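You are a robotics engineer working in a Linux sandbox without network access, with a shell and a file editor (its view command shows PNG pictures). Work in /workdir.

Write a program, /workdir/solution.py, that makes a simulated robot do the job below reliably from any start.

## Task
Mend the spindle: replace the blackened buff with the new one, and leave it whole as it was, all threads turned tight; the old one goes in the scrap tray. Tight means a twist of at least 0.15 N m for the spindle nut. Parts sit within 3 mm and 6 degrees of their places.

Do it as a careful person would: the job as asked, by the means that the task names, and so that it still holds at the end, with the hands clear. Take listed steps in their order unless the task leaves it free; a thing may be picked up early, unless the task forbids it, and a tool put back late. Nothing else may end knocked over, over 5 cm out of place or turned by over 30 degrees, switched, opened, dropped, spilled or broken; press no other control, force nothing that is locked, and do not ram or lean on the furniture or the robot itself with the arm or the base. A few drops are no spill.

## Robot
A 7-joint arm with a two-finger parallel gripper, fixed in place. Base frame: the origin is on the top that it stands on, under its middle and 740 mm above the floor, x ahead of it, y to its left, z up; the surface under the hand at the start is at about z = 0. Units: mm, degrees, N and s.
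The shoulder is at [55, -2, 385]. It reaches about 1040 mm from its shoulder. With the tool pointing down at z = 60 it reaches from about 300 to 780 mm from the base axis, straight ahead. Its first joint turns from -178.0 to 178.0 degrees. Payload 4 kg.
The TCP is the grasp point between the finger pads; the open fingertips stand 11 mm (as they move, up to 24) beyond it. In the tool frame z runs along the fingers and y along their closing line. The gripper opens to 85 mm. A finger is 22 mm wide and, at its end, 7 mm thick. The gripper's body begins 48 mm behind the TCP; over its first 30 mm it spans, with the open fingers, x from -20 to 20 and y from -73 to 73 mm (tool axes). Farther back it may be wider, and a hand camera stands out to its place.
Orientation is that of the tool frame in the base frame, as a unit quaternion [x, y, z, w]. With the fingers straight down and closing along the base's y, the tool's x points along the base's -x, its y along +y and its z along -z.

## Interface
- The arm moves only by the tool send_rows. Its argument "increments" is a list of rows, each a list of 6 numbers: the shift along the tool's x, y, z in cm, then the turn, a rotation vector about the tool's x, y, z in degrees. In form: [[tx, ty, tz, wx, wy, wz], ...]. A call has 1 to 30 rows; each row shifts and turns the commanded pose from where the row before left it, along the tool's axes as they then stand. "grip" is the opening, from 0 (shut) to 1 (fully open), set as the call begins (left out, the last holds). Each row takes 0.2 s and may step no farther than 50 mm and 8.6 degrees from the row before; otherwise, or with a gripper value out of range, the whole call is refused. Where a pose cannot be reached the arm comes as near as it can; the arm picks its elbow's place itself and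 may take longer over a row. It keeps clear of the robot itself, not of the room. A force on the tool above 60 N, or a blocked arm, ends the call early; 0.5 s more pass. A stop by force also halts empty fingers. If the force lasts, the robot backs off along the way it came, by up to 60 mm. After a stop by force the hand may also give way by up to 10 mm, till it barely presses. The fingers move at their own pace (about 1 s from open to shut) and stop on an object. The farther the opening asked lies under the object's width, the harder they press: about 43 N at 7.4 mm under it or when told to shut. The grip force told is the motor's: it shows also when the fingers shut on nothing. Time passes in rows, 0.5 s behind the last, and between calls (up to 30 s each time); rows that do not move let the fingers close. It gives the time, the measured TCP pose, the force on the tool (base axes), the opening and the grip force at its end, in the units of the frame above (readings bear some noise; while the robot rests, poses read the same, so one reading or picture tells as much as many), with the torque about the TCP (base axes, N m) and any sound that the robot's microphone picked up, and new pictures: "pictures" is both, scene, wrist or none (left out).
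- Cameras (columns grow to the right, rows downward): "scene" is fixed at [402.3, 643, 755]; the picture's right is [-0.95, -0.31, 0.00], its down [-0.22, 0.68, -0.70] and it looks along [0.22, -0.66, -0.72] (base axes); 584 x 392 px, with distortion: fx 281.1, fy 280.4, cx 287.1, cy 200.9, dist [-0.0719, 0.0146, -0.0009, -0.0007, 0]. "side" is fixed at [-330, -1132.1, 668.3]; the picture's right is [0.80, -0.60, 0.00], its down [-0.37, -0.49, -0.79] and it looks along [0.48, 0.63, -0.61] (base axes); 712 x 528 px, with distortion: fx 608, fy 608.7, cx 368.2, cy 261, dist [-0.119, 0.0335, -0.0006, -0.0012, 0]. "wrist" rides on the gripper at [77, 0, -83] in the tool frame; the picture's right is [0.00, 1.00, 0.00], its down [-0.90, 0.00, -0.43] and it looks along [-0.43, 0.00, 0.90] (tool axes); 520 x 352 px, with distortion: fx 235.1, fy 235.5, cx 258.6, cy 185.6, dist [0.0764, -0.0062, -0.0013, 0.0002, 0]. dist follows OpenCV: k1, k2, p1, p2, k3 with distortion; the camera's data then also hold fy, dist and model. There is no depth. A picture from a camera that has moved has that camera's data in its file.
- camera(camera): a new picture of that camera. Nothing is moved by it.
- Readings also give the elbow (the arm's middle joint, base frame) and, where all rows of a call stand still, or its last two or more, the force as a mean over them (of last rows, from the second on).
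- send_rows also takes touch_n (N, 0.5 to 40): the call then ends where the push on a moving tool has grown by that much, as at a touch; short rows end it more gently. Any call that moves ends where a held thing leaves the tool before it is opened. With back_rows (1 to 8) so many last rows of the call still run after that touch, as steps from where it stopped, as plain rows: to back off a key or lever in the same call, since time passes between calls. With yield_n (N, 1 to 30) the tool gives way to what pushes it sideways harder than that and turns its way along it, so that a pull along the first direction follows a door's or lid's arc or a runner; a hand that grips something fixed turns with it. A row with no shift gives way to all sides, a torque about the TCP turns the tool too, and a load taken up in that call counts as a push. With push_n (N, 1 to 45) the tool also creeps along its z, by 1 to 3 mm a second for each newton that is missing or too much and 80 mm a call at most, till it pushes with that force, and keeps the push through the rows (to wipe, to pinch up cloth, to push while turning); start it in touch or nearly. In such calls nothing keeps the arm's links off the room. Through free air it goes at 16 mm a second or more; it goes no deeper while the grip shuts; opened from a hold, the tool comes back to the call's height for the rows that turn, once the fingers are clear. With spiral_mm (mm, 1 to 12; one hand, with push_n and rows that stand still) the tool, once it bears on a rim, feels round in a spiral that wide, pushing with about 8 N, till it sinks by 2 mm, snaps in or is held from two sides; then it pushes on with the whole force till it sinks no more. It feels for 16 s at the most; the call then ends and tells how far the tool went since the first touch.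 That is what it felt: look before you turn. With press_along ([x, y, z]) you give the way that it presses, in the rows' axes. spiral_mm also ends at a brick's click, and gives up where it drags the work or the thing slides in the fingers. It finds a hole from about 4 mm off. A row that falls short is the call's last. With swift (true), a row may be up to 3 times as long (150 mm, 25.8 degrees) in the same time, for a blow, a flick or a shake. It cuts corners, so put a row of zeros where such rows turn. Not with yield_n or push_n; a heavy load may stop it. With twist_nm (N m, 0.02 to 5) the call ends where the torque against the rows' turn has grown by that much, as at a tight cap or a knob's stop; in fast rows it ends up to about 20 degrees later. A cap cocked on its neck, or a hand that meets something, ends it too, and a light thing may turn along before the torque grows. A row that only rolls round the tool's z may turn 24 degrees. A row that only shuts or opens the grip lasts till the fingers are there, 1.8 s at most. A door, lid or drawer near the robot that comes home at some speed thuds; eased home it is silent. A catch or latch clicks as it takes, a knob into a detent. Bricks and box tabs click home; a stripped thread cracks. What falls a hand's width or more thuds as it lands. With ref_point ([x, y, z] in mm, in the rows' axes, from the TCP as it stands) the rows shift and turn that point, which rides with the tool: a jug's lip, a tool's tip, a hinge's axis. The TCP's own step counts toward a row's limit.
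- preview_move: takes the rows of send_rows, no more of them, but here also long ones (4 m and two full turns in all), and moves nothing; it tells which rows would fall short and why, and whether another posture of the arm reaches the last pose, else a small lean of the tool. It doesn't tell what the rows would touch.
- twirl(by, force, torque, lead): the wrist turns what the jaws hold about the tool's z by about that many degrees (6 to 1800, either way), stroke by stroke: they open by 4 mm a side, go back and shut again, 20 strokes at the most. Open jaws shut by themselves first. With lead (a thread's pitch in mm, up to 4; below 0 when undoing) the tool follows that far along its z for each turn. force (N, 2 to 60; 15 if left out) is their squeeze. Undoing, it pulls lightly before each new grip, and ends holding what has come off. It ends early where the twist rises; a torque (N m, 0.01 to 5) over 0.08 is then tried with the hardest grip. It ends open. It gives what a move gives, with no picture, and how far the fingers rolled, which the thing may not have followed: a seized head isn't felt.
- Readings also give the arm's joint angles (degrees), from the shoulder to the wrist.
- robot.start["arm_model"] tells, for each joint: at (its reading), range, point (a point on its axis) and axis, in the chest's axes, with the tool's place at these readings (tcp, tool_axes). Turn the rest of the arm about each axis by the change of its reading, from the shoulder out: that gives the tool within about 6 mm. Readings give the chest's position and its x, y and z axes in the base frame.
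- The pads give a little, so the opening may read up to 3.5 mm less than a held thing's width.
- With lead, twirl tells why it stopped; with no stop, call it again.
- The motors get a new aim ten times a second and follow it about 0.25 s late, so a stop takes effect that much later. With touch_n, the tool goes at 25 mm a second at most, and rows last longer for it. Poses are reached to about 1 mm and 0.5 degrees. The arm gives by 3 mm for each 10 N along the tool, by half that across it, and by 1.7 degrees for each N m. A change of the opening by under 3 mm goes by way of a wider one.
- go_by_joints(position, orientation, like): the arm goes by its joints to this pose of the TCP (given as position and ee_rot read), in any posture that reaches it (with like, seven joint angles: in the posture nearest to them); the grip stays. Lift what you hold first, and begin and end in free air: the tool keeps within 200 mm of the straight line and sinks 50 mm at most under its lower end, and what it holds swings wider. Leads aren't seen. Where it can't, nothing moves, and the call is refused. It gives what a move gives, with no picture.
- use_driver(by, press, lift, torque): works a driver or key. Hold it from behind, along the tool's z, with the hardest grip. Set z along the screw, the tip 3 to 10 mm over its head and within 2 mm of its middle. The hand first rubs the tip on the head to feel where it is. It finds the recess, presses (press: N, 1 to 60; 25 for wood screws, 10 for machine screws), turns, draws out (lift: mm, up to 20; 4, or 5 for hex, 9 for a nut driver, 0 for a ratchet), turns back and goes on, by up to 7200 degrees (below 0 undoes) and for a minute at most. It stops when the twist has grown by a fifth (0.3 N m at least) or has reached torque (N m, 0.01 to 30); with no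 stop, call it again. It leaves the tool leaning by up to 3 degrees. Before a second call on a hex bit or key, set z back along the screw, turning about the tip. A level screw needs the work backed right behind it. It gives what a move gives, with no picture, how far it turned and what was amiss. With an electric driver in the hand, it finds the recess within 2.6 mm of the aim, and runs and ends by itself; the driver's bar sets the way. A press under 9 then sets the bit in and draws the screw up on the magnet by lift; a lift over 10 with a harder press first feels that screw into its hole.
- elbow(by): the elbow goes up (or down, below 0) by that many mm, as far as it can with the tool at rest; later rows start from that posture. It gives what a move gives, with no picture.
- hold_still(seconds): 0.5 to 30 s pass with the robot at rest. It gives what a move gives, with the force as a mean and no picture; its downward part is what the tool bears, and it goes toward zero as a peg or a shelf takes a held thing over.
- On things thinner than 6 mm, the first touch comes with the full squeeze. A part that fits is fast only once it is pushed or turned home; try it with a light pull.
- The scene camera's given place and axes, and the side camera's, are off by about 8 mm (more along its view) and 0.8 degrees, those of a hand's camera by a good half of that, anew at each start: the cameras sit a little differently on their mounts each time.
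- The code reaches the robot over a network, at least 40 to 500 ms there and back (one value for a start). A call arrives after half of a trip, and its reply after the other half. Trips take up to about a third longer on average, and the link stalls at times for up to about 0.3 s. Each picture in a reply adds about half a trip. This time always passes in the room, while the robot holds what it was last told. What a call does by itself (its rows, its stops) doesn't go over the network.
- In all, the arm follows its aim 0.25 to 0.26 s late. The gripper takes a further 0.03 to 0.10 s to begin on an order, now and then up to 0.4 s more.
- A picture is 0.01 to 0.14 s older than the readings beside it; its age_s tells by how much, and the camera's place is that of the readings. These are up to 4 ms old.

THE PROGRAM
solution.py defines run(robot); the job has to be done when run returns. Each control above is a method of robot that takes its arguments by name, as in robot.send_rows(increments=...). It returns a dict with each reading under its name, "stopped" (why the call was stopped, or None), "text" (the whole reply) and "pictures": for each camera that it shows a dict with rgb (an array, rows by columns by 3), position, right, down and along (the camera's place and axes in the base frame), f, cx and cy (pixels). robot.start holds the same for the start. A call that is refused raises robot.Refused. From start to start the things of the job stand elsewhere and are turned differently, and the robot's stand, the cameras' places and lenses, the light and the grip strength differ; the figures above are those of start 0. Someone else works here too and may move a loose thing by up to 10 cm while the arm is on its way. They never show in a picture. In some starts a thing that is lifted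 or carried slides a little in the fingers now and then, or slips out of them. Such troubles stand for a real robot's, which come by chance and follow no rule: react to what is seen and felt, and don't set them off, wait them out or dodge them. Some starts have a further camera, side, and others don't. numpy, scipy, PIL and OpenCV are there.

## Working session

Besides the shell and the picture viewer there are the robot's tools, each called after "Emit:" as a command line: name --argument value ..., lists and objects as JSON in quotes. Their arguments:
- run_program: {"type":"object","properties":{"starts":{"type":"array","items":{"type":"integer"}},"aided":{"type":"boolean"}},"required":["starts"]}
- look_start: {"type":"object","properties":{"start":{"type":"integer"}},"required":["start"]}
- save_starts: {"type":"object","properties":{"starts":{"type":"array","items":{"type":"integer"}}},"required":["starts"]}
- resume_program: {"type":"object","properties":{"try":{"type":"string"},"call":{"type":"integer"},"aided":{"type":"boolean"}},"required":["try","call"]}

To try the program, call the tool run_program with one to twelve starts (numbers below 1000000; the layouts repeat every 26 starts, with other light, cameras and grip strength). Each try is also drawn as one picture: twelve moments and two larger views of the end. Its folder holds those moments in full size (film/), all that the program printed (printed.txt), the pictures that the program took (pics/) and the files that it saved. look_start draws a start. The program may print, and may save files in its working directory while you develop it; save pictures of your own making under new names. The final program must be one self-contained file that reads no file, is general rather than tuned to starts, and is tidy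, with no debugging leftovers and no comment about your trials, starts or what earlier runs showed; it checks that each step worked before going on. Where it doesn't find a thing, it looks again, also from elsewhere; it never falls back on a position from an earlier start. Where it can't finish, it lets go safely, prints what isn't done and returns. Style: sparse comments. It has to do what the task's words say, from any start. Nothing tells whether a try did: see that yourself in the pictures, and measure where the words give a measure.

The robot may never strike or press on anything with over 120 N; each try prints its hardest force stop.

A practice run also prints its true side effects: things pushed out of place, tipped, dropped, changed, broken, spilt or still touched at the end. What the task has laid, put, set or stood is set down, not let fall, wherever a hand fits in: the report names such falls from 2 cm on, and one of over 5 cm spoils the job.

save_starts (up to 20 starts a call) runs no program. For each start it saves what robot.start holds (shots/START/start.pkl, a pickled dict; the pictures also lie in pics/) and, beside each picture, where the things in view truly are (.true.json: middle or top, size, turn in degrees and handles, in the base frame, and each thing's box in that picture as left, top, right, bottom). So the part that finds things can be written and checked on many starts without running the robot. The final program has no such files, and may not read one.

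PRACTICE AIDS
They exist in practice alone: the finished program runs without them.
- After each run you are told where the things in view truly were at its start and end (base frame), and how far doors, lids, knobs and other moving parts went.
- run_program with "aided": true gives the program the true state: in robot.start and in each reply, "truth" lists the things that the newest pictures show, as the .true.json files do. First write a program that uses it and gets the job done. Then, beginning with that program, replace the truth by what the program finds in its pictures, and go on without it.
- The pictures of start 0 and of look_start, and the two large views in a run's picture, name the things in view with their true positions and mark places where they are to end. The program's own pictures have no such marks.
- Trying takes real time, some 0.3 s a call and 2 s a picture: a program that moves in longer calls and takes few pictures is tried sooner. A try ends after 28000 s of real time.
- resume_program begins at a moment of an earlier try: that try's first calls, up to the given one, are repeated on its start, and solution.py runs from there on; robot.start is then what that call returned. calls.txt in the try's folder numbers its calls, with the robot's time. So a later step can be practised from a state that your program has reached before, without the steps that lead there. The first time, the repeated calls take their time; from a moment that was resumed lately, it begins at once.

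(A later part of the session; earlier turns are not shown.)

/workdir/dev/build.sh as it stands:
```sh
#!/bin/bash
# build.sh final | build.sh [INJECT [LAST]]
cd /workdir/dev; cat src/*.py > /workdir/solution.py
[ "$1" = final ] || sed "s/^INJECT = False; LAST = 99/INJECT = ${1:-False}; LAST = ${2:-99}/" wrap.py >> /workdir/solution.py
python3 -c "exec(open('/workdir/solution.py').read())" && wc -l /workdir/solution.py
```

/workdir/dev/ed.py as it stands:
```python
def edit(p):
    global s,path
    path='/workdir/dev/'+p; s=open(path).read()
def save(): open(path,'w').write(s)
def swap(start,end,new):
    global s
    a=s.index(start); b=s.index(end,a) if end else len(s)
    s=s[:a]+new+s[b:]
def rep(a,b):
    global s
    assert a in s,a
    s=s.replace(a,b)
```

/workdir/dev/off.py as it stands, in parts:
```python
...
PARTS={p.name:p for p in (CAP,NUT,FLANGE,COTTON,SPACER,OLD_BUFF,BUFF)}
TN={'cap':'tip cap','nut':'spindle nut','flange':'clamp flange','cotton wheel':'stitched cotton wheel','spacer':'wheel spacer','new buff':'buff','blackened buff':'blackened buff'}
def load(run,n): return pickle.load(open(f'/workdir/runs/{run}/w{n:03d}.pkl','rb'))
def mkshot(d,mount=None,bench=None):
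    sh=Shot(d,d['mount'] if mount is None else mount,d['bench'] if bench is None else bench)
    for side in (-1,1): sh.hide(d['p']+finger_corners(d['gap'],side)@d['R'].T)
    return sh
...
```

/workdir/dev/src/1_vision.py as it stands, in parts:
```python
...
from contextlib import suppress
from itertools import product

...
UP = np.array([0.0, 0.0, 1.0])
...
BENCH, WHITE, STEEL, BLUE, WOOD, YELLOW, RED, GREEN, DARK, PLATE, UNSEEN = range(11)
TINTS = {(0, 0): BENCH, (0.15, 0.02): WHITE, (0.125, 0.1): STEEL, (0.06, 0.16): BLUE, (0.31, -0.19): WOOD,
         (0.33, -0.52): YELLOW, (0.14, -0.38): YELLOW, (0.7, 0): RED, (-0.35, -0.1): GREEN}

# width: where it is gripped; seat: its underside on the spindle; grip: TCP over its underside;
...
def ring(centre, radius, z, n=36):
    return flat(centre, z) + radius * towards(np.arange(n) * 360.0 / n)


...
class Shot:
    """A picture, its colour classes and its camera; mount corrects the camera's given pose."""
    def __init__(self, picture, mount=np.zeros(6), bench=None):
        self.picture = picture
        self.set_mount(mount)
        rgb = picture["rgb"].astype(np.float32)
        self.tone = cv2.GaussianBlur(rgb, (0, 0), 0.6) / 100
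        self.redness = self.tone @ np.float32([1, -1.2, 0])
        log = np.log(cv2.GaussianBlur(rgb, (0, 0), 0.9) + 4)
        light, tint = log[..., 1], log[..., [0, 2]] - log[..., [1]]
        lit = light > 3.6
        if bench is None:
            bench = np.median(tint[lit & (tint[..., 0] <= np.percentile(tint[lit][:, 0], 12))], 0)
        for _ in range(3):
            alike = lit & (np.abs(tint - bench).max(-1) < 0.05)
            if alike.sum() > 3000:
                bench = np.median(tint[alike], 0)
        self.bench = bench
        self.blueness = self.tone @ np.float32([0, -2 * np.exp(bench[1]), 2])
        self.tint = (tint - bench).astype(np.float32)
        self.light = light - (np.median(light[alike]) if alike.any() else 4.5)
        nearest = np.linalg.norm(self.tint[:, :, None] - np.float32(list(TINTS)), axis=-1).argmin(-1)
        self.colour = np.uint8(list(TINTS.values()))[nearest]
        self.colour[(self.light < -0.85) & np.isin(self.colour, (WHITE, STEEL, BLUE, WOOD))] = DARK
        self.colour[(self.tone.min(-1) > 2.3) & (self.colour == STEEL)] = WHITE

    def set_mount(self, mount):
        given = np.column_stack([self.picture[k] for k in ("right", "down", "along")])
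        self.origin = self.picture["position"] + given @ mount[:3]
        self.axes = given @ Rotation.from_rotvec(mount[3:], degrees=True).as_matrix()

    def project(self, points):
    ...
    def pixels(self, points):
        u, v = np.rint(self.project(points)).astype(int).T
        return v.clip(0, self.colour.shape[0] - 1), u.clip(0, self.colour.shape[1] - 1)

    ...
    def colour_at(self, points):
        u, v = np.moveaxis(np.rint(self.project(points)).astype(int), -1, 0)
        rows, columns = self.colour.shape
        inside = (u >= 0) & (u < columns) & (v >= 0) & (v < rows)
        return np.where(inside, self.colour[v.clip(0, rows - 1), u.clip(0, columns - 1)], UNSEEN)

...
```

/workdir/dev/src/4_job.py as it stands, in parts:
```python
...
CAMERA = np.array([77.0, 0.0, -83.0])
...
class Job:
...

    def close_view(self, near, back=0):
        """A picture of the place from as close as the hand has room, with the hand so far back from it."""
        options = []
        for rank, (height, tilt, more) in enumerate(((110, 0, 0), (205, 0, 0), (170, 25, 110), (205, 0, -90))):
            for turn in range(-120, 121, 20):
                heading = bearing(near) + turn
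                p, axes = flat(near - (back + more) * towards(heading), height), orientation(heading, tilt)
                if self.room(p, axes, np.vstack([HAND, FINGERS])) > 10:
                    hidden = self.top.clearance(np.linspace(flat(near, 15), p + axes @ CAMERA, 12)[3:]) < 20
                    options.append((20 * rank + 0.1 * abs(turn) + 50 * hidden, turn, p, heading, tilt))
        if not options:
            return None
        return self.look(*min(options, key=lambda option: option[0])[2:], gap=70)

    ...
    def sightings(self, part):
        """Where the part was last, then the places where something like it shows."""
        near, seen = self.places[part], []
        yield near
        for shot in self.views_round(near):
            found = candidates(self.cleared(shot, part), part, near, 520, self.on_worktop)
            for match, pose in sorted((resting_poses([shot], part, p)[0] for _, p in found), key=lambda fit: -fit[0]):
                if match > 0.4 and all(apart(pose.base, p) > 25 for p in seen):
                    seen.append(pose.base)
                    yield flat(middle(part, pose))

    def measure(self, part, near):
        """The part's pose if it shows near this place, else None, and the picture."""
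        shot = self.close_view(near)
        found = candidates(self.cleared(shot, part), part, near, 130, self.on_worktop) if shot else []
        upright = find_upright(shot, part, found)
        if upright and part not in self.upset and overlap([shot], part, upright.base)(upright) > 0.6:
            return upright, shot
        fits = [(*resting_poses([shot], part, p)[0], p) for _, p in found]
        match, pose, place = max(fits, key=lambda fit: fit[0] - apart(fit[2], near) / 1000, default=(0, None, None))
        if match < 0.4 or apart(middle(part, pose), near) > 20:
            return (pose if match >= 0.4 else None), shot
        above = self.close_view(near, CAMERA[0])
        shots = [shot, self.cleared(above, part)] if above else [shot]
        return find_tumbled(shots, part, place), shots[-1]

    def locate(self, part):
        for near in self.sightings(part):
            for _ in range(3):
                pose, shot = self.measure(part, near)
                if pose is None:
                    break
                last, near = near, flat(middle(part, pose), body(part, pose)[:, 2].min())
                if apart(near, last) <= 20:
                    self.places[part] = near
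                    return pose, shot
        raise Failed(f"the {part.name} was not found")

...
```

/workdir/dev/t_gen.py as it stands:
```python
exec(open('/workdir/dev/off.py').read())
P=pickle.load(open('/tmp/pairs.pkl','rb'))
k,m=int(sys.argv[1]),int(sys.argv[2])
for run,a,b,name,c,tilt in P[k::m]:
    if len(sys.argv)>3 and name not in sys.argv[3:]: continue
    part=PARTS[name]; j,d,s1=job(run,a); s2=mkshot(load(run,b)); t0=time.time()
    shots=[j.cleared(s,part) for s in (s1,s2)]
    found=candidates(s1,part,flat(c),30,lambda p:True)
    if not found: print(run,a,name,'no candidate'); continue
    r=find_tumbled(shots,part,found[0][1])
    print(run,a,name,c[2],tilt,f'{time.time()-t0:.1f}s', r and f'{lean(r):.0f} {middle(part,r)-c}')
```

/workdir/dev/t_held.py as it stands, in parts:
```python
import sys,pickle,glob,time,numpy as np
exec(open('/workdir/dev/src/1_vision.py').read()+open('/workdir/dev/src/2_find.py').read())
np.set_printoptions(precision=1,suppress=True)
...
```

Emit:
run_program --starts '[243,208,225,226,237,218]' --aided true

```text
start 243: the program ran to its end; ended at 388 s after 141 calls; force stops 0; side effects: none; picture: runs/022_start243/film.png
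truly, at the start (base frame, mm): spindle stand middle [138.0, -609.0, 77.0], turned -140.0 degrees; green abrasive wheel middle [138.0, -609.0, 46.0], turned -140.0 degrees; buff middle [172.0, -427.0, 17.0], turned -71.0 degrees; stitched cotton wheel middle [138.0, -609.0, 105.0], turned -140.0 degrees; clamp flange middle [138.0, -609.0, 120.0], turned -140.0 degrees; spindle nut middle [138.0, -609.0, 134.0], turned -140.0 degrees; tip cap middle [138.0, -609.0, 153.0], turned -140.0 degrees; blackened buff middle [138.0, -609.0, 74.0], turned -140.0 degrees; worn tray top [72.0, -826.0, 4.0], turned -95.0 degrees
truly, at the end (base frame, mm): spindle stand middle [138.0, -609.0, 77.0], turned -140.0 degrees; green abrasive wheel middle [138.0, -609.0, 46.0], turned -140.0 degrees; wheel spacer middle [138.0, -609.0, 59.0], turned -140.0 degrees; buff middle [172.0, -427.0, 17.0], turned -71.0 degrees; wheel spacer middle [-39.0, -685.0, 7.0], turned -155.0 degrees; stitched cotton wheel middle [-58.0, -541.0, 9.0], turned -158.0 degrees; clamp flange middle [-42.0, -630.0, 6.0], turned -156.0 degrees; spindle nut middle [38.0, -528.0, 8.0], turned -27.0 degrees; tip cap middle [6.0, -582.0, 10.0], turned -152.0 degrees; blackened buff middle [74.0, -827.0, 12.0], turned 172.0 degrees; worn tray top [72.0, -826.0, 4.0], turned -95.0 degrees; spares board middle [65.0, -364.0, 9.0], turned -90.0 degrees; spindle leaflet middle [353.0, -555.0, 133.0], turned -92.0 degrees
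Stopped: the blackened buff was not found. Not done: put the blackened buff in the tray; put the new buff on; put the spacer on; put the cotton wheel on; put the flange on; put the nut on; put the cap on; see that the spindle stands whole.

start 208: the program ran to its end; ended at 395 s after 152 calls; force stops 0; side effects: none; picture: runs/022_start208/film.png
truly, at the start (base frame, mm): spindle stand middle [130.0, -566.0, 77.0], turned -116.0 degrees; green abrasive wheel middle [130.0, -566.0, 46.0], turned -116.0 degrees; buff middle [104.0, -414.0, 15.0], turned 135.0 degrees; stitched cotton wheel middle [130.0, -566.0, 105.0], turned -116.0 degrees; clamp flange middle [130.0, -566.0, 120.0], turned -116.0 degrees; spindle nut middle [130.0, -566.0, 134.0], turned -116.0 degrees; tip cap middle [130.0, -566.0, 153.0], turned -116.0 degrees; blackened buff middle [130.0, -566.0, 74.0], turned -116.0 degrees; worn tray top [43.0, -777.0, 4.0], turned -102.0 degrees; spares board middle [79.0, -294.0, 9.0], turned -72.0 degrees
truly, at the end (base frame, mm): spindle stand middle [130.0, -566.0, 77.0], turned -116.0 degrees; green abrasive wheel middle [130.0, -566.0, 46.0], turned -116.0 degrees; wheel spacer middle [130.0, -566.0, 59.0], turned -116.0 degrees; buff middle [104.0, -414.0, 15.0], turned 135.0 degrees; wheel spacer middle [48.0, -479.0, 7.0], turned -142.0 degrees; stitched cotton wheel middle [-54.0, -461.0, 9.0], turned -135.0 degrees; clamp flange middle [-47.0, -613.0, 6.0], turned -134.0 degrees; spindle nut middle [183.0, -445.0, 8.0], turned 32.0 degrees; tip cap middle [20.0, -645.0, 10.0], turned -127.0 degrees; blackened buff middle [45.0, -777.0, 12.0], turned -167.0 degrees; worn tray top [43.0, -777.0, 4.0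], turned -102.0 degrees; scrap tray middle [43.0, -777.0, 15.0], turned -102.0 degrees; spares board middle [79.0, -294.0, 9.0], turned -72.0 degrees
Stopped: the blackened buff was not found. Not done: put the blackened buff in the tray; put the new buff on; put the spacer on; put the cotton wheel on; put the flange on; put the nut on; put the cap on; see that the spindle stands whole.

start 225: the program ran to its end; ended at 368 s after 139 calls; force stops 0; side effects: none; picture: runs/022_start225/film.png
truly, at the start (base frame, mm): spindle stand middle [-13.0, -628.0, 77.0], turned -82.0 degrees; green abrasive wheel middle [-13.0, -628.0, 46.0], turned -82.0 degrees; buff middle [-21.0, -497.0, 8.0], turned -10.0 degrees; stitched cotton wheel middle [-13.0, -628.0, 105.0], turned -82.0 degrees; clamp flange middle [-13.0, -628.0, 120.0], turned -82.0 degrees; spindle nut middle [-13.0, -628.0, 134.0], turned -82.0 degrees; tip cap middle [-13.0, -628.0, 153.0], turned -82.0 degrees; blackened buff middle [-13.0, -628.0, 74.0], turned -82.0 degrees; worn tray top [52.0, -824.0, 4.0], turned -79.0 degrees; spindle leaflet middle [295.0, -579.0, 133.0], turned -90.0 degrees
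truly, at the end (base frame, mm): spindle stand middle [-13.0, -628.0, 77.0], turned -82.0 degrees; green abrasive wheel middle [-13.0, -628.0, 46.0], turned -82.0 degrees; wheel spacer middle [-13.0, -628.0, 59.0], turned -82.0 degrees; buff middle [-21.0, -497.0, 8.0], turned -10.0 degrees; wheel spacer middle [46.0, -487.0, 7.0], turned -60.0 degrees; stitched cotton wheel middle [-106.0, -452.0, 9.0], turned -94.0 degrees; clamp flange middle [-106.0, -520.0, 6.0], turned -92.0 degrees; spindle nut middle [114.0, -616.0, 8.0], turned -17.0 degrees; tip cap middle [107.0, -692.0, 10.0], turned -75.0 degrees; blackened buff middle [52.0, -825.0, 12.0], turned -117.0 degrees; worn tray top [52.0, -824.0, 4.0], turned -79.0 degrees; spares board middle [30.0, -319.0, 9.0], turned -107.0 degrees; spindle leaflet middle [295.0, -579.0, 133.0], turned -90.0 degrees
Stopped: the blackened buff was not found. Not done: put the blackened buff in the tray; put the new buff on; put the spacer on; put the cotton wheel on; put the flange on; put the nut on; put the cap on; see that the spindle stands whole.

start 226: the program ran to its end; ended at 365 s after 145 calls; force stops 0; side effects: none; picture: runs/022_start226/film.png
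truly, at the start (base frame, mm): spindle stand middle [390.0, 498.0, 77.0], turned 46.0 degrees; green abrasive wheel middle [390.0, 498.0, 46.0], turned 46.0 degrees; buff middle [217.0, 363.0, 17.0], turned -74.0 degrees; stitched cotton wheel middle [390.0, 498.0, 105.0], turned 46.0 degrees; clamp flange middle [390.0, 498.0, 120.0], turned 46.0 degrees; spindle nut middle [390.0, 498.0, 134.0], turned 46.0 degrees; tip cap middle [390.0, 498.0, 153.0], turned 46.0 degrees; blackened buff middle [390.0, 498.0, 74.0], turned 46.0 degrees; worn tray top [541.0, 704.0, 4.0], turned 47.0 degrees; spindle leaflet middle [154.0, 700.0, 133.0], turned 35.0 degrees; spares board middle [203.0, 318.0, 9.0], turned 34.0 degrees
truly, at the end (base frame, mm): spindle stand middle [390.0, 498.0, 77.0], turned 46.0 degrees; green abrasive wheel middle [390.0, 498.0, 46.0], turned 46.0 degrees; wheel spacer middle [390.0, 499.0, 59.0], turned 46.0 degrees; buff middle [217.0, 363.0, 17.0], turned -74.0 degrees; wheel spacer middle [361.0, 627.0, 7.0], turned 53.0 degrees; stitched cotton wheel middle [454.0, 379.0, 9.0], turned 34.0 degrees; clamp flange middle [304.0, 580.0, 6.0], turned 116.0 degrees; spindle nut middle [374.0, 362.0, 8.0], turned 174.0 degrees; tip cap middle [258.0, 527.0, 10.0], turned 58.0 degrees; blackened buff middle [540.0, 705.0, 12.0], turned 5.0 degrees; worn tray top [541.0, 704.0, 4.0], turned 47.0 degrees; spares board middle [203.0, 318.0, 9.0], turned 34.0 degrees
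Stopped: the blackened buff was not found. Not done: put the blackened buff in the tray; put the new buff on; put the spacer on; put the cotton wheel on; put the flange on; put the nut on; put the cap on; see that the spindle stands whole.

start 237: the program ran to its end; ended at 408 s after 150 calls; force stops 0; side effects: none; picture: runs/022_start237/film.png
truly, at the start (base frame, mm): spindle stand middle [74.0, -569.0, 77.0], turned -59.0 degrees; green abrasive wheel middle [74.0, -569.0, 46.0], turned -59.0 degrees; buff middle [197.0, -434.0, 8.0], turned -41.0 degrees; stitched cotton wheel middle [74.0, -569.0, 105.0], turned -59.0 degrees; clamp flange middle [74.0, -569.0, 120.0], turned -59.0 degrees; spindle nut middle [74.0, -569.0, 134.0], turned -59.0 degrees; tip cap middle [74.0, -569.0, 153.0], turned -59.0 degrees; blackened buff middle [74.0, -569.0, 74.0], turned -59.0 degrees; worn tray top [23.0, -768.0, 4.0], turned -73.0 degrees; spindle leaflet middle [407.0, -546.0, 133.0], turned -73.0 degrees
truly, at the end (base frame, mm): spindle stand middle [74.0, -569.0, 77.0], turned -59.0 degrees; green abrasive wheel middle [74.0, -569.0, 46.0], turned -59.0 degrees; wheel spacer middle [74.0, -569.0, 59.0], turned -59.0 degrees; buff middle [197.0, -434.0, 8.0], turned -41.0 degrees; wheel spacer middle [210.0, -658.0, 7.0], turned -49.0 degrees; stitched cotton wheel middle [-34.0, -650.0, 9.0], turned -69.0 degrees; clamp flange middle [203.0, -526.0, 6.0], turned -46.0 degrees; spindle nut middle [149.0, -682.0, 8.0], turned 81.0 degrees; tip cap middle [207.0, -597.0, 10.0], turned -47.0 degrees; blackened buff middle [21.0, -770.0, 12.0], turned -108.0 degrees; worn tray top [23.0, -768.0, 4.0], turned -73.0 degrees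; spares board middle [33.0, -286.0, 9.0], turned -97.0 degrees
Stopped: the blackened buff was not found. Not done: put the blackened buff in the tray; put the new buff on; put the spacer on; put the cotton wheel on; put the flange on; put the nut on; put the cap on; see that the spindle stands whole.

start 218: the program ran to its end; ended at 423 s after 166 calls; force stops 0; side effects: none; picture: runs/022_start218/film.png
truly, at the start (base frame, mm): spindle stand middle [390.0, 531.0, 77.0], turned 59.0 degrees; green abrasive wheel middle [390.0, 531.0, 46.0], turned 59.0 degrees; buff middle [307.0, 327.0, 17.0], turned -173.0 degrees; stitched cotton wheel middle [390.0, 531.0, 105.0], turned 59.0 degrees; clamp flange middle [390.0, 531.0, 120.0], turned 59.0 degrees; spindle nut middle [390.0, 531.0, 134.0], turned 59.0 degrees; tip cap middle [390.0, 531.0, 153.0], turned 59.0 degrees; blackened buff middle [390.0, 531.0, 74.0], turned 59.0 degrees; worn tray top [545.0, 656.0, 4.0], turned 20.0 degrees; spares board middle [224.0, 259.0, 9.0], turned 56.0 degrees; spindle leaflet middle [182.0, 676.0, 133.0], turned 43.0 degrees
truly, at the end (base frame, mm): spindle stand middle [390.0, 531.0, 77.0], turned 59.0 degrees; green abrasive wheel middle [390.0, 531.0, 46.0], turned 59.0 degrees; wheel spacer middle [391.0, 531.0, 59.0], turned 59.0 degrees; buff middle [307.0, 327.0, 17.0], turned -173.0 degrees; wheel spacer middle [361.0, 380.0, 7.0], turned 37.0 degrees; stitched cotton wheel middle [495.0, 411.0, 9.0], turned 45.0 degrees; clamp flange middle [262.0, 475.0, 6.0], turned 81.0 degrees; spindle nut middle [313.0, 419.0, 8.0], turned 153.0 degrees; tip cap middle [419.0, 398.0, 10.0], turned 49.0 degrees; blackened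 buff middle [544.0, 658.0, 12.0], turned 16.0 degrees; worn tray top [545.0, 656.0, 4.0], turned 20.0 degrees; spares board middle [224.0, 259.0, 9.0], turned 56.0 degrees; spindle leaflet middle [182.0, 676.0, 133.0], turned 43.0 degrees
Stopped: the blackened buff was not found. Not done: put the blackened buff in the tray; put the new buff on; put the spacer on; put the cotton wheel on; put the flange on; put the nut on; put the cap on; see that the spindle stands whole.
```

```bash
cd /workdir && cat dev/lg2.py | head -40
```

```text
import sys,re,numpy as np
for run in sys.argv[1:]:
    L=open(f'/workdir/runs/{run}/log.txt').read().split('\n'); S=None; out=[]; n=0; on=False
    for l in L:
        m=re.match(r'(\d+) ',l)
        if m: n=m.group(1)
        if 'spindle stand' in l: S=np.array(eval(re.search(r'\[.*\]',l).group()))*[1,1,0]
        if l.startswith('STEP'):
            on='drill' in l or 'drill' not in '\n'.join(L); 
            if on: out.append('\n'+l[5:]+f'@{n}:'); name=l.split()[1].replace('new','buff')
        if not on: continue
        l=l.strip()
        if l.startswith('INJECT'): out.append('DROP')
        elif l.startswith(('TRUE','MOVED','SLID')) and (name in l or l.startswith('MOVED')):
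            c=np.array(eval(re.findall(r'\[[^\]]*,[^\]]*\]',l)[-1]))-S
            out.append(('' if name in l else l.split('[')[0].split()[-1])+f"({c[0]:.0f},{c[1]:.0f},{c[2]:.0f})t{l.split()[-1]}")
        elif l.startswith('# pick'): out.append(f"pick@{n}{'+' if 'True' in l else '-'}")
        elif l.startswith('# set_down'): out.append('down'+('' if 'True' in l else '-'))
        elif l.startswith('# feel'): out.append('feel'+l.split('->')[1])
        elif l.startswith('# slide_on'): out.append('on'+('' if 'True' in l else '-'))
        elif l.startswith('FAILED'): out.append(f'FAILED@{n}')
        elif 'Error' in l: out.append(l)
        elif 'left the tool;' in l: out.append(f'SLIP@{n}')
        elif "short by" in l: out.append(f'reach@{n}')
    print('==',run,' '.join(out))
```

```bash
cd /workdir && python3 - <<'E'
exec(open('/workdir/dev/off.py').read())
PAL=np.uint8([(60,90,70),(255,255,255),(0,255,255),(0,0,255),(160,100,40),(255,255,0),(255,0,0),(0,255,0),(40,0,40),(120,120,255),(255,0,255)])
rows=[]
for r in ['022_start243','022_start225','022_start226']:
    fs=sorted(glob.glob(f'/workdir/runs/{r}/w*.pkl')); row=[]
    ds=[pickle.load(open(f,'rb')) for f in fs]
    k=[i for i,d in enumerate(ds) if 'look_at_tray' in d['who']][-1]
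    for d in (ds[k],ds[k+1]):
        sh=mkshot(d); row+=[d['rgb'],PAL[sh.colour]]
        c=np.array(d['truth']['blackened buff']['centre'])
        px=sh.pixels(ring(c,16,18)); print(r,d['who'][-3:],d['rgb'][px].mean(0),sh.tint[px].mean(0),sh.light[px].mean())
        px=sh.pixels(ring(c,42,4)); print('   tray',d['rgb'][px].mean(0),sh.tint[px].mean(0),sh.light[px].mean())
    rows.append(np.hstack(row))
cv2.imwrite('/tmp/a.png',np.vstack(rows)[...,::-1])
E
```

```text
022_start243 ['scrap', '_c', 'g'] [89.56 75.44 71.58] [0.28 0.03] -0.69427896
   tray [208.42 121.28 114.67] [0.65 0.02] -0.2447652
022_start243 ['fetch', '_c', 'g'] [83.67 70.33 66.78] [0.29 0.03] -0.8024446
   tray [206.69 125.69 119.83] [0.61 0.03] -0.2507117
022_start225 ['scrap', '_c', 'g'] [66.22 55.78 54.86] [0.29 0.03] -0.68187076
   tray [153.89  87.36  85.17] [0.68 0.02] -0.26301935
022_start225 ['fetch', '_c', 'g'] [60.   50.08 49.25] [0.3  0.03] -0.7955536
   tray [150.44  88.22  86.78] [0.65 0.03] -0.26618105
022_start226 ['scrap', '_c', 'g'] [69.47 61.31 67.03] [0.29 0.03] -0.6925764
   tray [162.5   97.17 105.53] [0.67 0.03] -0.25519478
022_start226 ['fetch', '_c', 'g'] [53.28 46.56 51.08] [0.3  0.03] -0.8244693
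   tray [137.14  84.67  92.81] [0.64 0.03] -0.2678532
```

View /tmp/a.png

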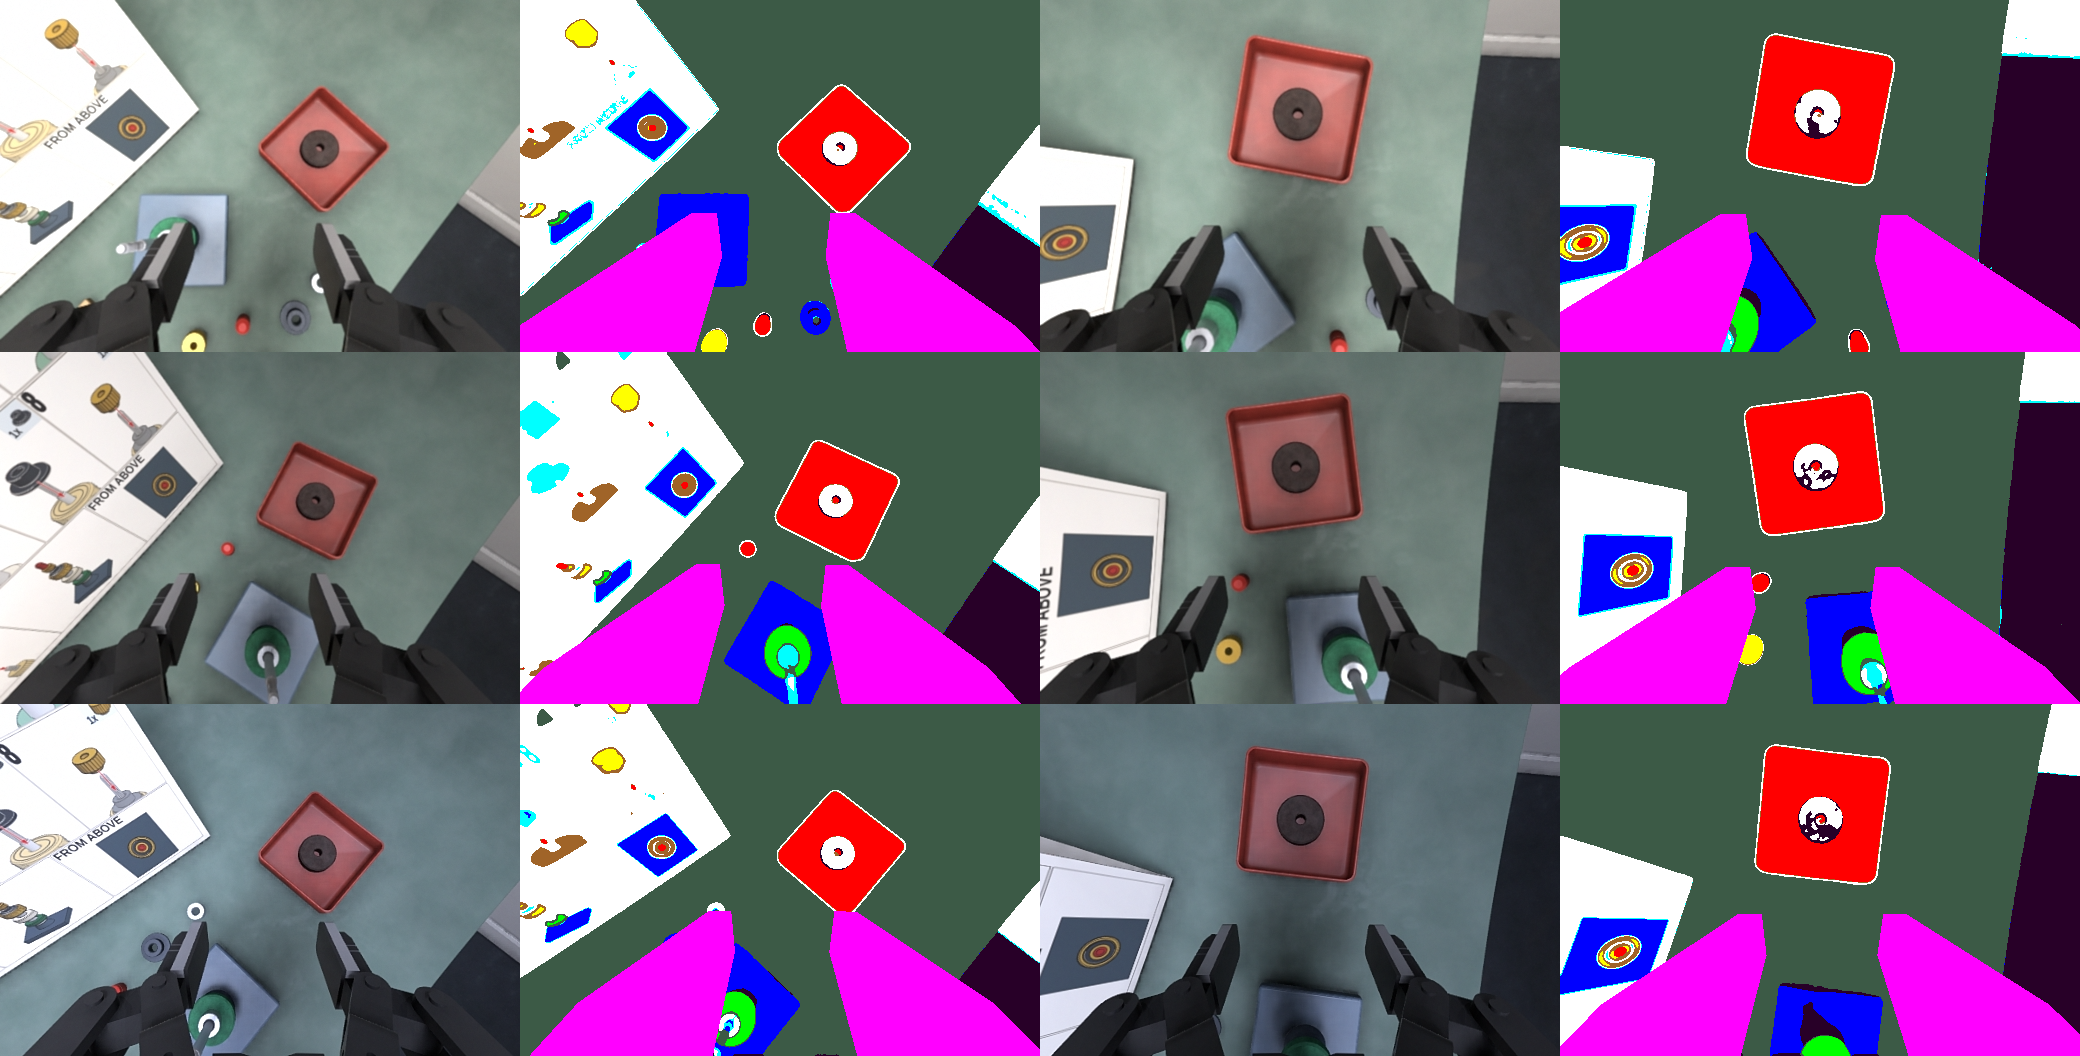

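```bash
cd /workdir && cat > /tmp/p.py <<'E'
exec(open('/workdir/dev/ed.py').read())
edit('src/1_vision.py')
rep("""        self.colour[(self.light < -0.85) & np.isin(self.colour, (WHITE, STEEL, BLUE, WOOD))] = DARK
""","""        self.colour[(self.light < -0.85) & np.isin(self.colour, (STEEL, BLUE, WOOD))] = DARK
        self.colour[(self.light < -0.4) & (self.colour == WHITE)] = DARK
""")
save()
E
python3 /tmp/p.py; cat > dev/colshare.py <<'E'
exec(open('/workdir/dev/off.py').read())
import os,collections
from multiprocessing import Pool
NAMES='BENCH WHITE STEEL BLUE WOOD YELLOW RED GREEN DARK PLATE UNSEEN'.split()
def one(f):
    d=pickle.load(open(f,'rb')); out=[]
    if not d.get('truth') or 'bench' not in d or d['spindle'] is None: return out
    sh=mkshot(d)
    for n,part in PARTS.items():
        t=d['truth'].get(TN[n])
        if not t or d['held']==n: continue
        c=np.array(t['centre'])
        if c[2]>30 or (t.get('tilt') or 0)>5 or np.linalg.norm(c-sh.origin)>420: continue
        base=c-part.height/2*UP; i,o,h=part.face
        pts=np.vstack([ring(base,r,base[2]+h) for r in np.linspace(i+1.5,o-1.5,3)])
        col=sh.colour_at(pts)
        if (col==UNSEEN).any(): continue
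        out.append((n,np.isin(col,part.colours).mean(),f[14:],NAMES[np.bincount(col).argmax()],float(np.median(sh.light[sh.pixels(pts)]))))
    return out
fs=[f for p in sys.argv[1:] for f in sorted(glob.glob(f'/workdir/runs/{p}/w*.pkl'))]
R=collections.defaultdict(list)
with Pool(4) as P:
    for o in P.map(one,fs,8):
        for x in o: R[x[0]].append(x[1:])
for n,v in R.items():
    v.sort(); print(n,len(v),'share pct',np.percentile([x[0] for x in v],[1,5,25,50]),'light',np.percentile([x[3] for x in v],[0,5,50,95,100]))
    for x in v[:4]: print('    ',f'{x[0]:.2f}',x[1],x[2],f'{x[3]:.2f}')
E
nproc; python3 dev/colshare.py '01[2-7]*' '02*'
```

```text
2
nut 323 share pct [0.48 1.   1.   1.  ] light [-1.01  0.11  0.41  0.74  0.97]
     0.00 012_start0/w121.pkl DARK -1.01
     0.08 016_start2/w188.pkl WHITE 0.75
     0.22 014_start9/w153.pkl STEEL -0.06
     0.44 016_start7/w176.pkl WOOD 0.83
cotton wheel 176 share pct [1. 1. 1. 1.] light [-0.18 -0.07  0.38  0.47  0.49]
     1.00 012_start0/w100.pkl YELLOW 0.47
     1.00 012_start0/w113.pkl YELLOW 0.47
     1.00 012_start0/w142.pkl YELLOW 0.44
     1.00 012_start0/w151.pkl YELLOW 0.46
cap 357 share pct [0. 1. 1. 1.] light [-1.56 -1.05 -0.55 -0.22 -0.06]
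     0.00 012_start4/w139.pkl DARK -0.44
     0.00 012_start4/w185.pkl YELLOW -0.43
     0.00 014_start17/w562.pkl DARK -0.54
     0.00 014_start17/w563.pkl DARK -0.55
flange 284 share pct [0.92 0.96 0.99 1.  ] light [-1.15 -0.68 -0.47 -0.02  0.14]
     0.66 016_start7/w356.pkl DARK -0.49
     0.91 022_start208/w109.pkl BLUE -0.40
     0.91 022_start218/w124.pkl DARK -0.84
     0.93 022_start208/w122.pkl BLUE -0.42
spacer 207 share pct [1. 1. 1. 1.] light [-0.27  0.17  0.59  0.86  1.02]
     1.00 012_start0/w129.pkl WHITE 0.70
     1.00 012_start0/w130.pkl WHITE 0.76
     1.00 012_start0/w142.pkl STEEL 0.35
     1.00 012_start0/w160.pkl STEEL -0.09
new buff 244 share pct [0.96 1.   1.   1.  ] light [0.11 0.21 0.61 0.8  0.95]
     0.94 014_start2/w263.pkl WHITE 0.21
     0.95 014_start2/w272.pkl WHITE 0.20
     0.96 014_start2/w262.pkl WHITE 0.18
     0.96 014_start2/w264.pkl WHITE 0.38
blackened buff 32 share pct [0.89 0.97 1.   1.  ] light [-0.94 -0.9  -0.79 -0.56 -0.47]
     0.85 012_start0/w292.pkl DARK -0.47
     0.97 022_start225/w126.pkl DARK -0.71
     0.97 022_start243/w133.pkl DARK -0.79
     0.99 022_start208/w136.pkl DARK -0.74
```

```bash
cd /workdir && sed -i 's/self.light < -0.4) & (self.colour == WHITE)/self.light < -0.3) \& (self.colour == WHITE)/' dev/src/1_vision.py && cat > /tmp/n.py <<'E'
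exec(open('/workdir/dev/off.py').read())
PAL=np.uint8([(60,90,70),(255,255,255),(0,255,255),(0,0,255),(160,100,40),(255,255,0),(255,0,0),(0,255,0),(40,0,40),(120,120,255),(255,0,255)])
L=[]
for f in sorted(glob.glob('/workdir/runs/01[2-7]*/w*.pkl')+glob.glob('/workdir/runs/022*/w*.pkl')):
    d=pickle.load(open(f,'rb'))
    t=(d.get('truth') or {}).get('spindle nut')
    if not t or d['held']=='nut' or d['spindle'] is None: continue
    c=np.array(t['centre'])
    if c[2]>30 or t['tilt']>5 or np.linalg.norm(c-d['position'])>420: continue
    sh=Shot.__new__(Shot); sh.picture=d; sh.set_mount(d['mount'])
    uv=sh.project(ring(c,9,c[2]+7.5)); u,v=np.rint(uv).astype(int).T
    if u.min()<30 or v.min()<30 or u.max()>490 or v.max()>320: continue
    L.append((d['rgb'][v,u].mean(0),f,uv.mean(0)))
L.sort(key=lambda x:-x[0][2]); ims=[]
for rgb,f,uv in L[:12]:
    d=pickle.load(open(f,'rb')); sh=mkshot(d); u,v=uv.astype(int)
    print(f[14:],rgb,sh.bench)
    ims.append(np.vstack([cv2.resize(x[v-25:v+25,u-25:u+25],None,fx=3,fy=3,interpolation=cv2.INTER_NEAREST) for x in (d['rgb'],PAL[sh.colour])]))
cv2.imwrite('/tmp/a.png',np.hstack(ims)[...,::-1])
E
python3 /tmp/n.py
```

```text
016_start2/w188.pkl [244.94 253.75 217.06] [-0.14 -0.03]
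016_start7/w176.pkl [229.22 227.03 185.14] [-0.13  0.01]
022_start243/w101.pkl [254.83 254.83 182.94] [-0.12 -0.08]
014_start17/w161.pkl [249.14 243.33 176.33] [-0.11 -0.07]
022_start243/w113.pkl [254.69 254.61 176.11] [-0.12 -0.08]
016_start2/w500.pkl [234.83 236.44 173.08] [-0.15 -0.03]
022_start243/w089.pkl [254.81 254.64 172.67] [-0.12 -0.08]
022_start243/w076.pkl [254.89 254.78 170.39] [-0.12 -0.08]
022_start225/w131.pkl [224.72 225.22 166.75] [-0.13 -0.05]
016_start7/w297.pkl [229.47 223.44 157.28] [-0.14  0.01]
022_start237/w142.pkl [253.44 248.31 155.97] [-0.19 -0.03]
012_start18/w119.pkl [254.06 239.67 153.75] [-0.12 -0.04]
```

View /tmp/a.png

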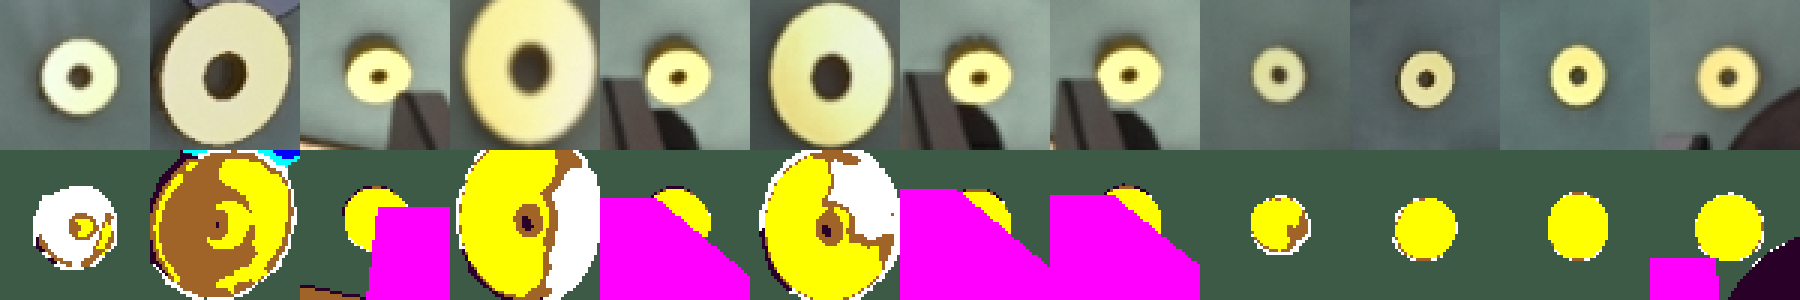

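```bash
cd /workdir && cat > /tmp/p.py <<'E'
exec(open('/workdir/dev/ed.py').read())
edit('src/1_vision.py')
rep("""TINTS = {(0, 0): BENCH, (0.15, 0.02): WHITE, (0.125, 0.1): STEEL, (0.06, 0.16): BLUE, (0.31, -0.19): WOOD,
         (0.33, -0.52): YELLOW, (0.14, -0.38): YELLOW, (0.7, 0): RED, (-0.35, -0.1): GREEN}
""","""TINTS = {(0, 0): BENCH, (0.15, 0.02): WHITE, (0.125, 0.1): STEEL, (0.06, 0.16): BLUE, (0.31, -0.19): WOOD,
         (0.33, -0.52): YELLOW, (0.14, -0.38): YELLOW, (0.08, -0.19): YELLOW, (0.7, 0): RED, (-0.35, -0.1): GREEN}
""")
rep("from itertools import product","from itertools import cycle, product")
save()
edit('src/4_job.py')
rep('''    def close_view(self, near, back=0):
        """A picture of the place from as close as the hand has room, with the hand so far back from it."""''',
'''    def close_view(self, near, side, back=0):
        """A picture of the place from as close as the hand has room, turned to this side and so far back."""''')
rep("0.1 * abs(turn) + 50 * hidden, turn, p","0.1 * abs(turn - side) + 50 * hidden, p")
rep("key=lambda option: option[0])[2:], gap=70)","key=lambda option: option[0])[1:], gap=70)")
rep('''        """Where the part was last, then the places where something like it shows."""
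        near, seen = self.places[part], []
        yield near
''','''        """Where the part was last, twice, then the places where something like it shows."""
        near, seen = self.places[part], []
        yield from (near, near)
''')
rep("def measure(self, part, near):","def measure(self, part, near, side):")
rep("shot = self.close_view(near)","shot = self.close_view(near, side)")
rep("self.close_view(near, CAMERA[0])","self.close_view(near, side, CAMERA[0])")
rep('''        for near in self.sightings(part):
            for _ in range(3):
                pose, shot = self.measure(part, near)
''','''        for near, side in zip(self.sightings(part), cycle((0, 80, -80))):
            for _ in range(3):
                pose, shot = self.measure(part, near, side)
''')
save()
E
python3 /tmp/p.py; python3 /tmp/n.py >/dev/null; cp /tmp/a.png /tmp/b.png; python3 dev/cls.py 021_start243:0,3 021_start233:0,3;  python3 -c "
import cv2,numpy as np
a=cv2.imread('/tmp/a.png');b=cv2.imread('/tmp/b.png');b=np.pad(b,((0,0),(0,a.shape[1]-b.shape[1]),(0,0)));cv2.imwrite('/tmp/a.png',np.vstack([a,b]))"; python3 dev/colshare.py '01[2-7]*' '02*' | grep share
```

```text
nut 323 share pct [0.98 1.   1.   1.  ] light [-1.01  0.11  0.41  0.74  0.97]
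cotton wheel 176 share pct [1. 1. 1. 1.] light [-0.18 -0.07  0.38  0.47  0.49]
cap 357 share pct [0. 1. 1. 1.] light [-1.56 -1.05 -0.55 -0.22 -0.06]
flange 284 share pct [0.92 0.96 0.99 1.  ] light [-1.15 -0.68 -0.47 -0.02  0.14]
spacer 207 share pct [1. 1. 1. 1.] light [-0.27  0.17  0.59  0.86  1.02]
new buff 244 share pct [0.96 1.   1.   1.  ] light [0.11 0.21 0.61 0.8  0.95]
blackened buff 32 share pct [0.97 0.98 1.   1.  ] light [-0.94 -0.9  -0.79 -0.56 -0.47]
```

View /tmp/a.png

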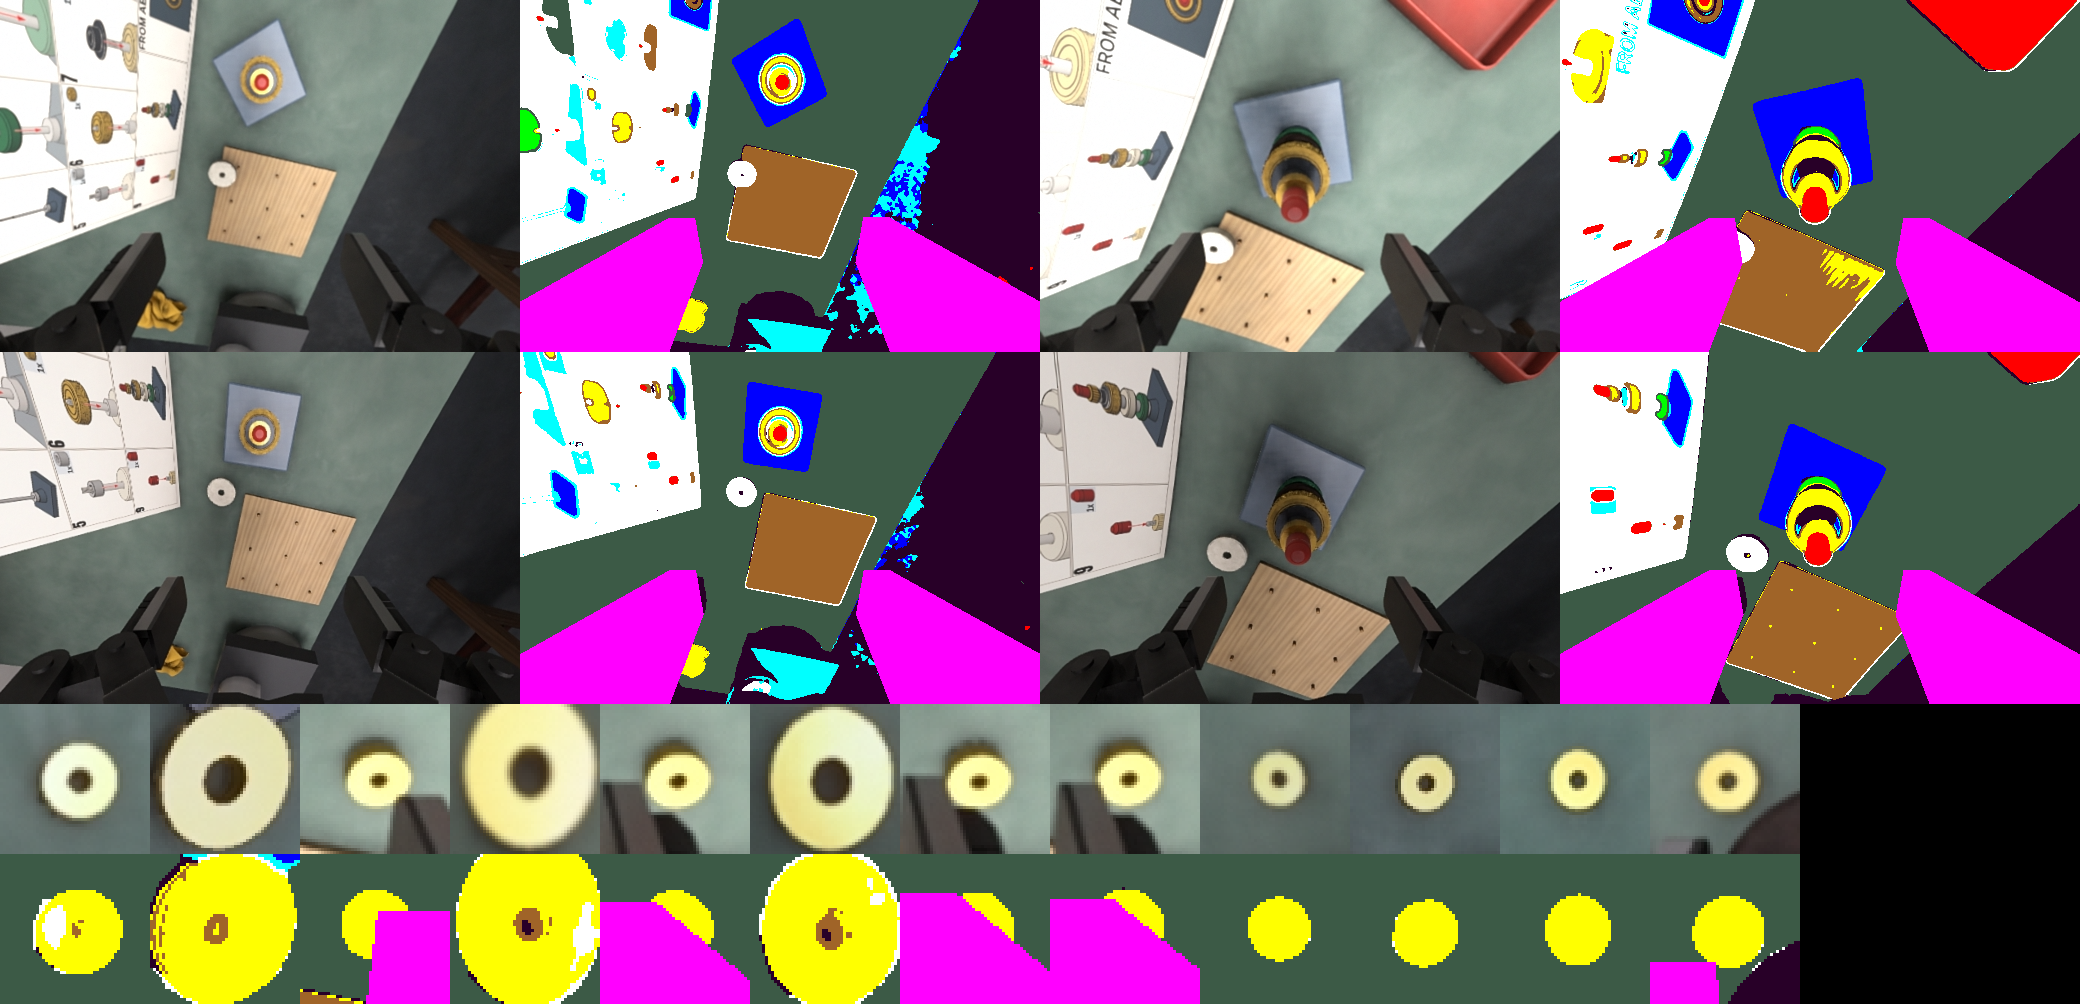

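```bash
cd /workdir && dev/build.sh && (python3 dev/t_gen.py 0 1 > /tmp/tgen.txt 2>&1 &)
```

```text
1467 /workdir/solution.py
```

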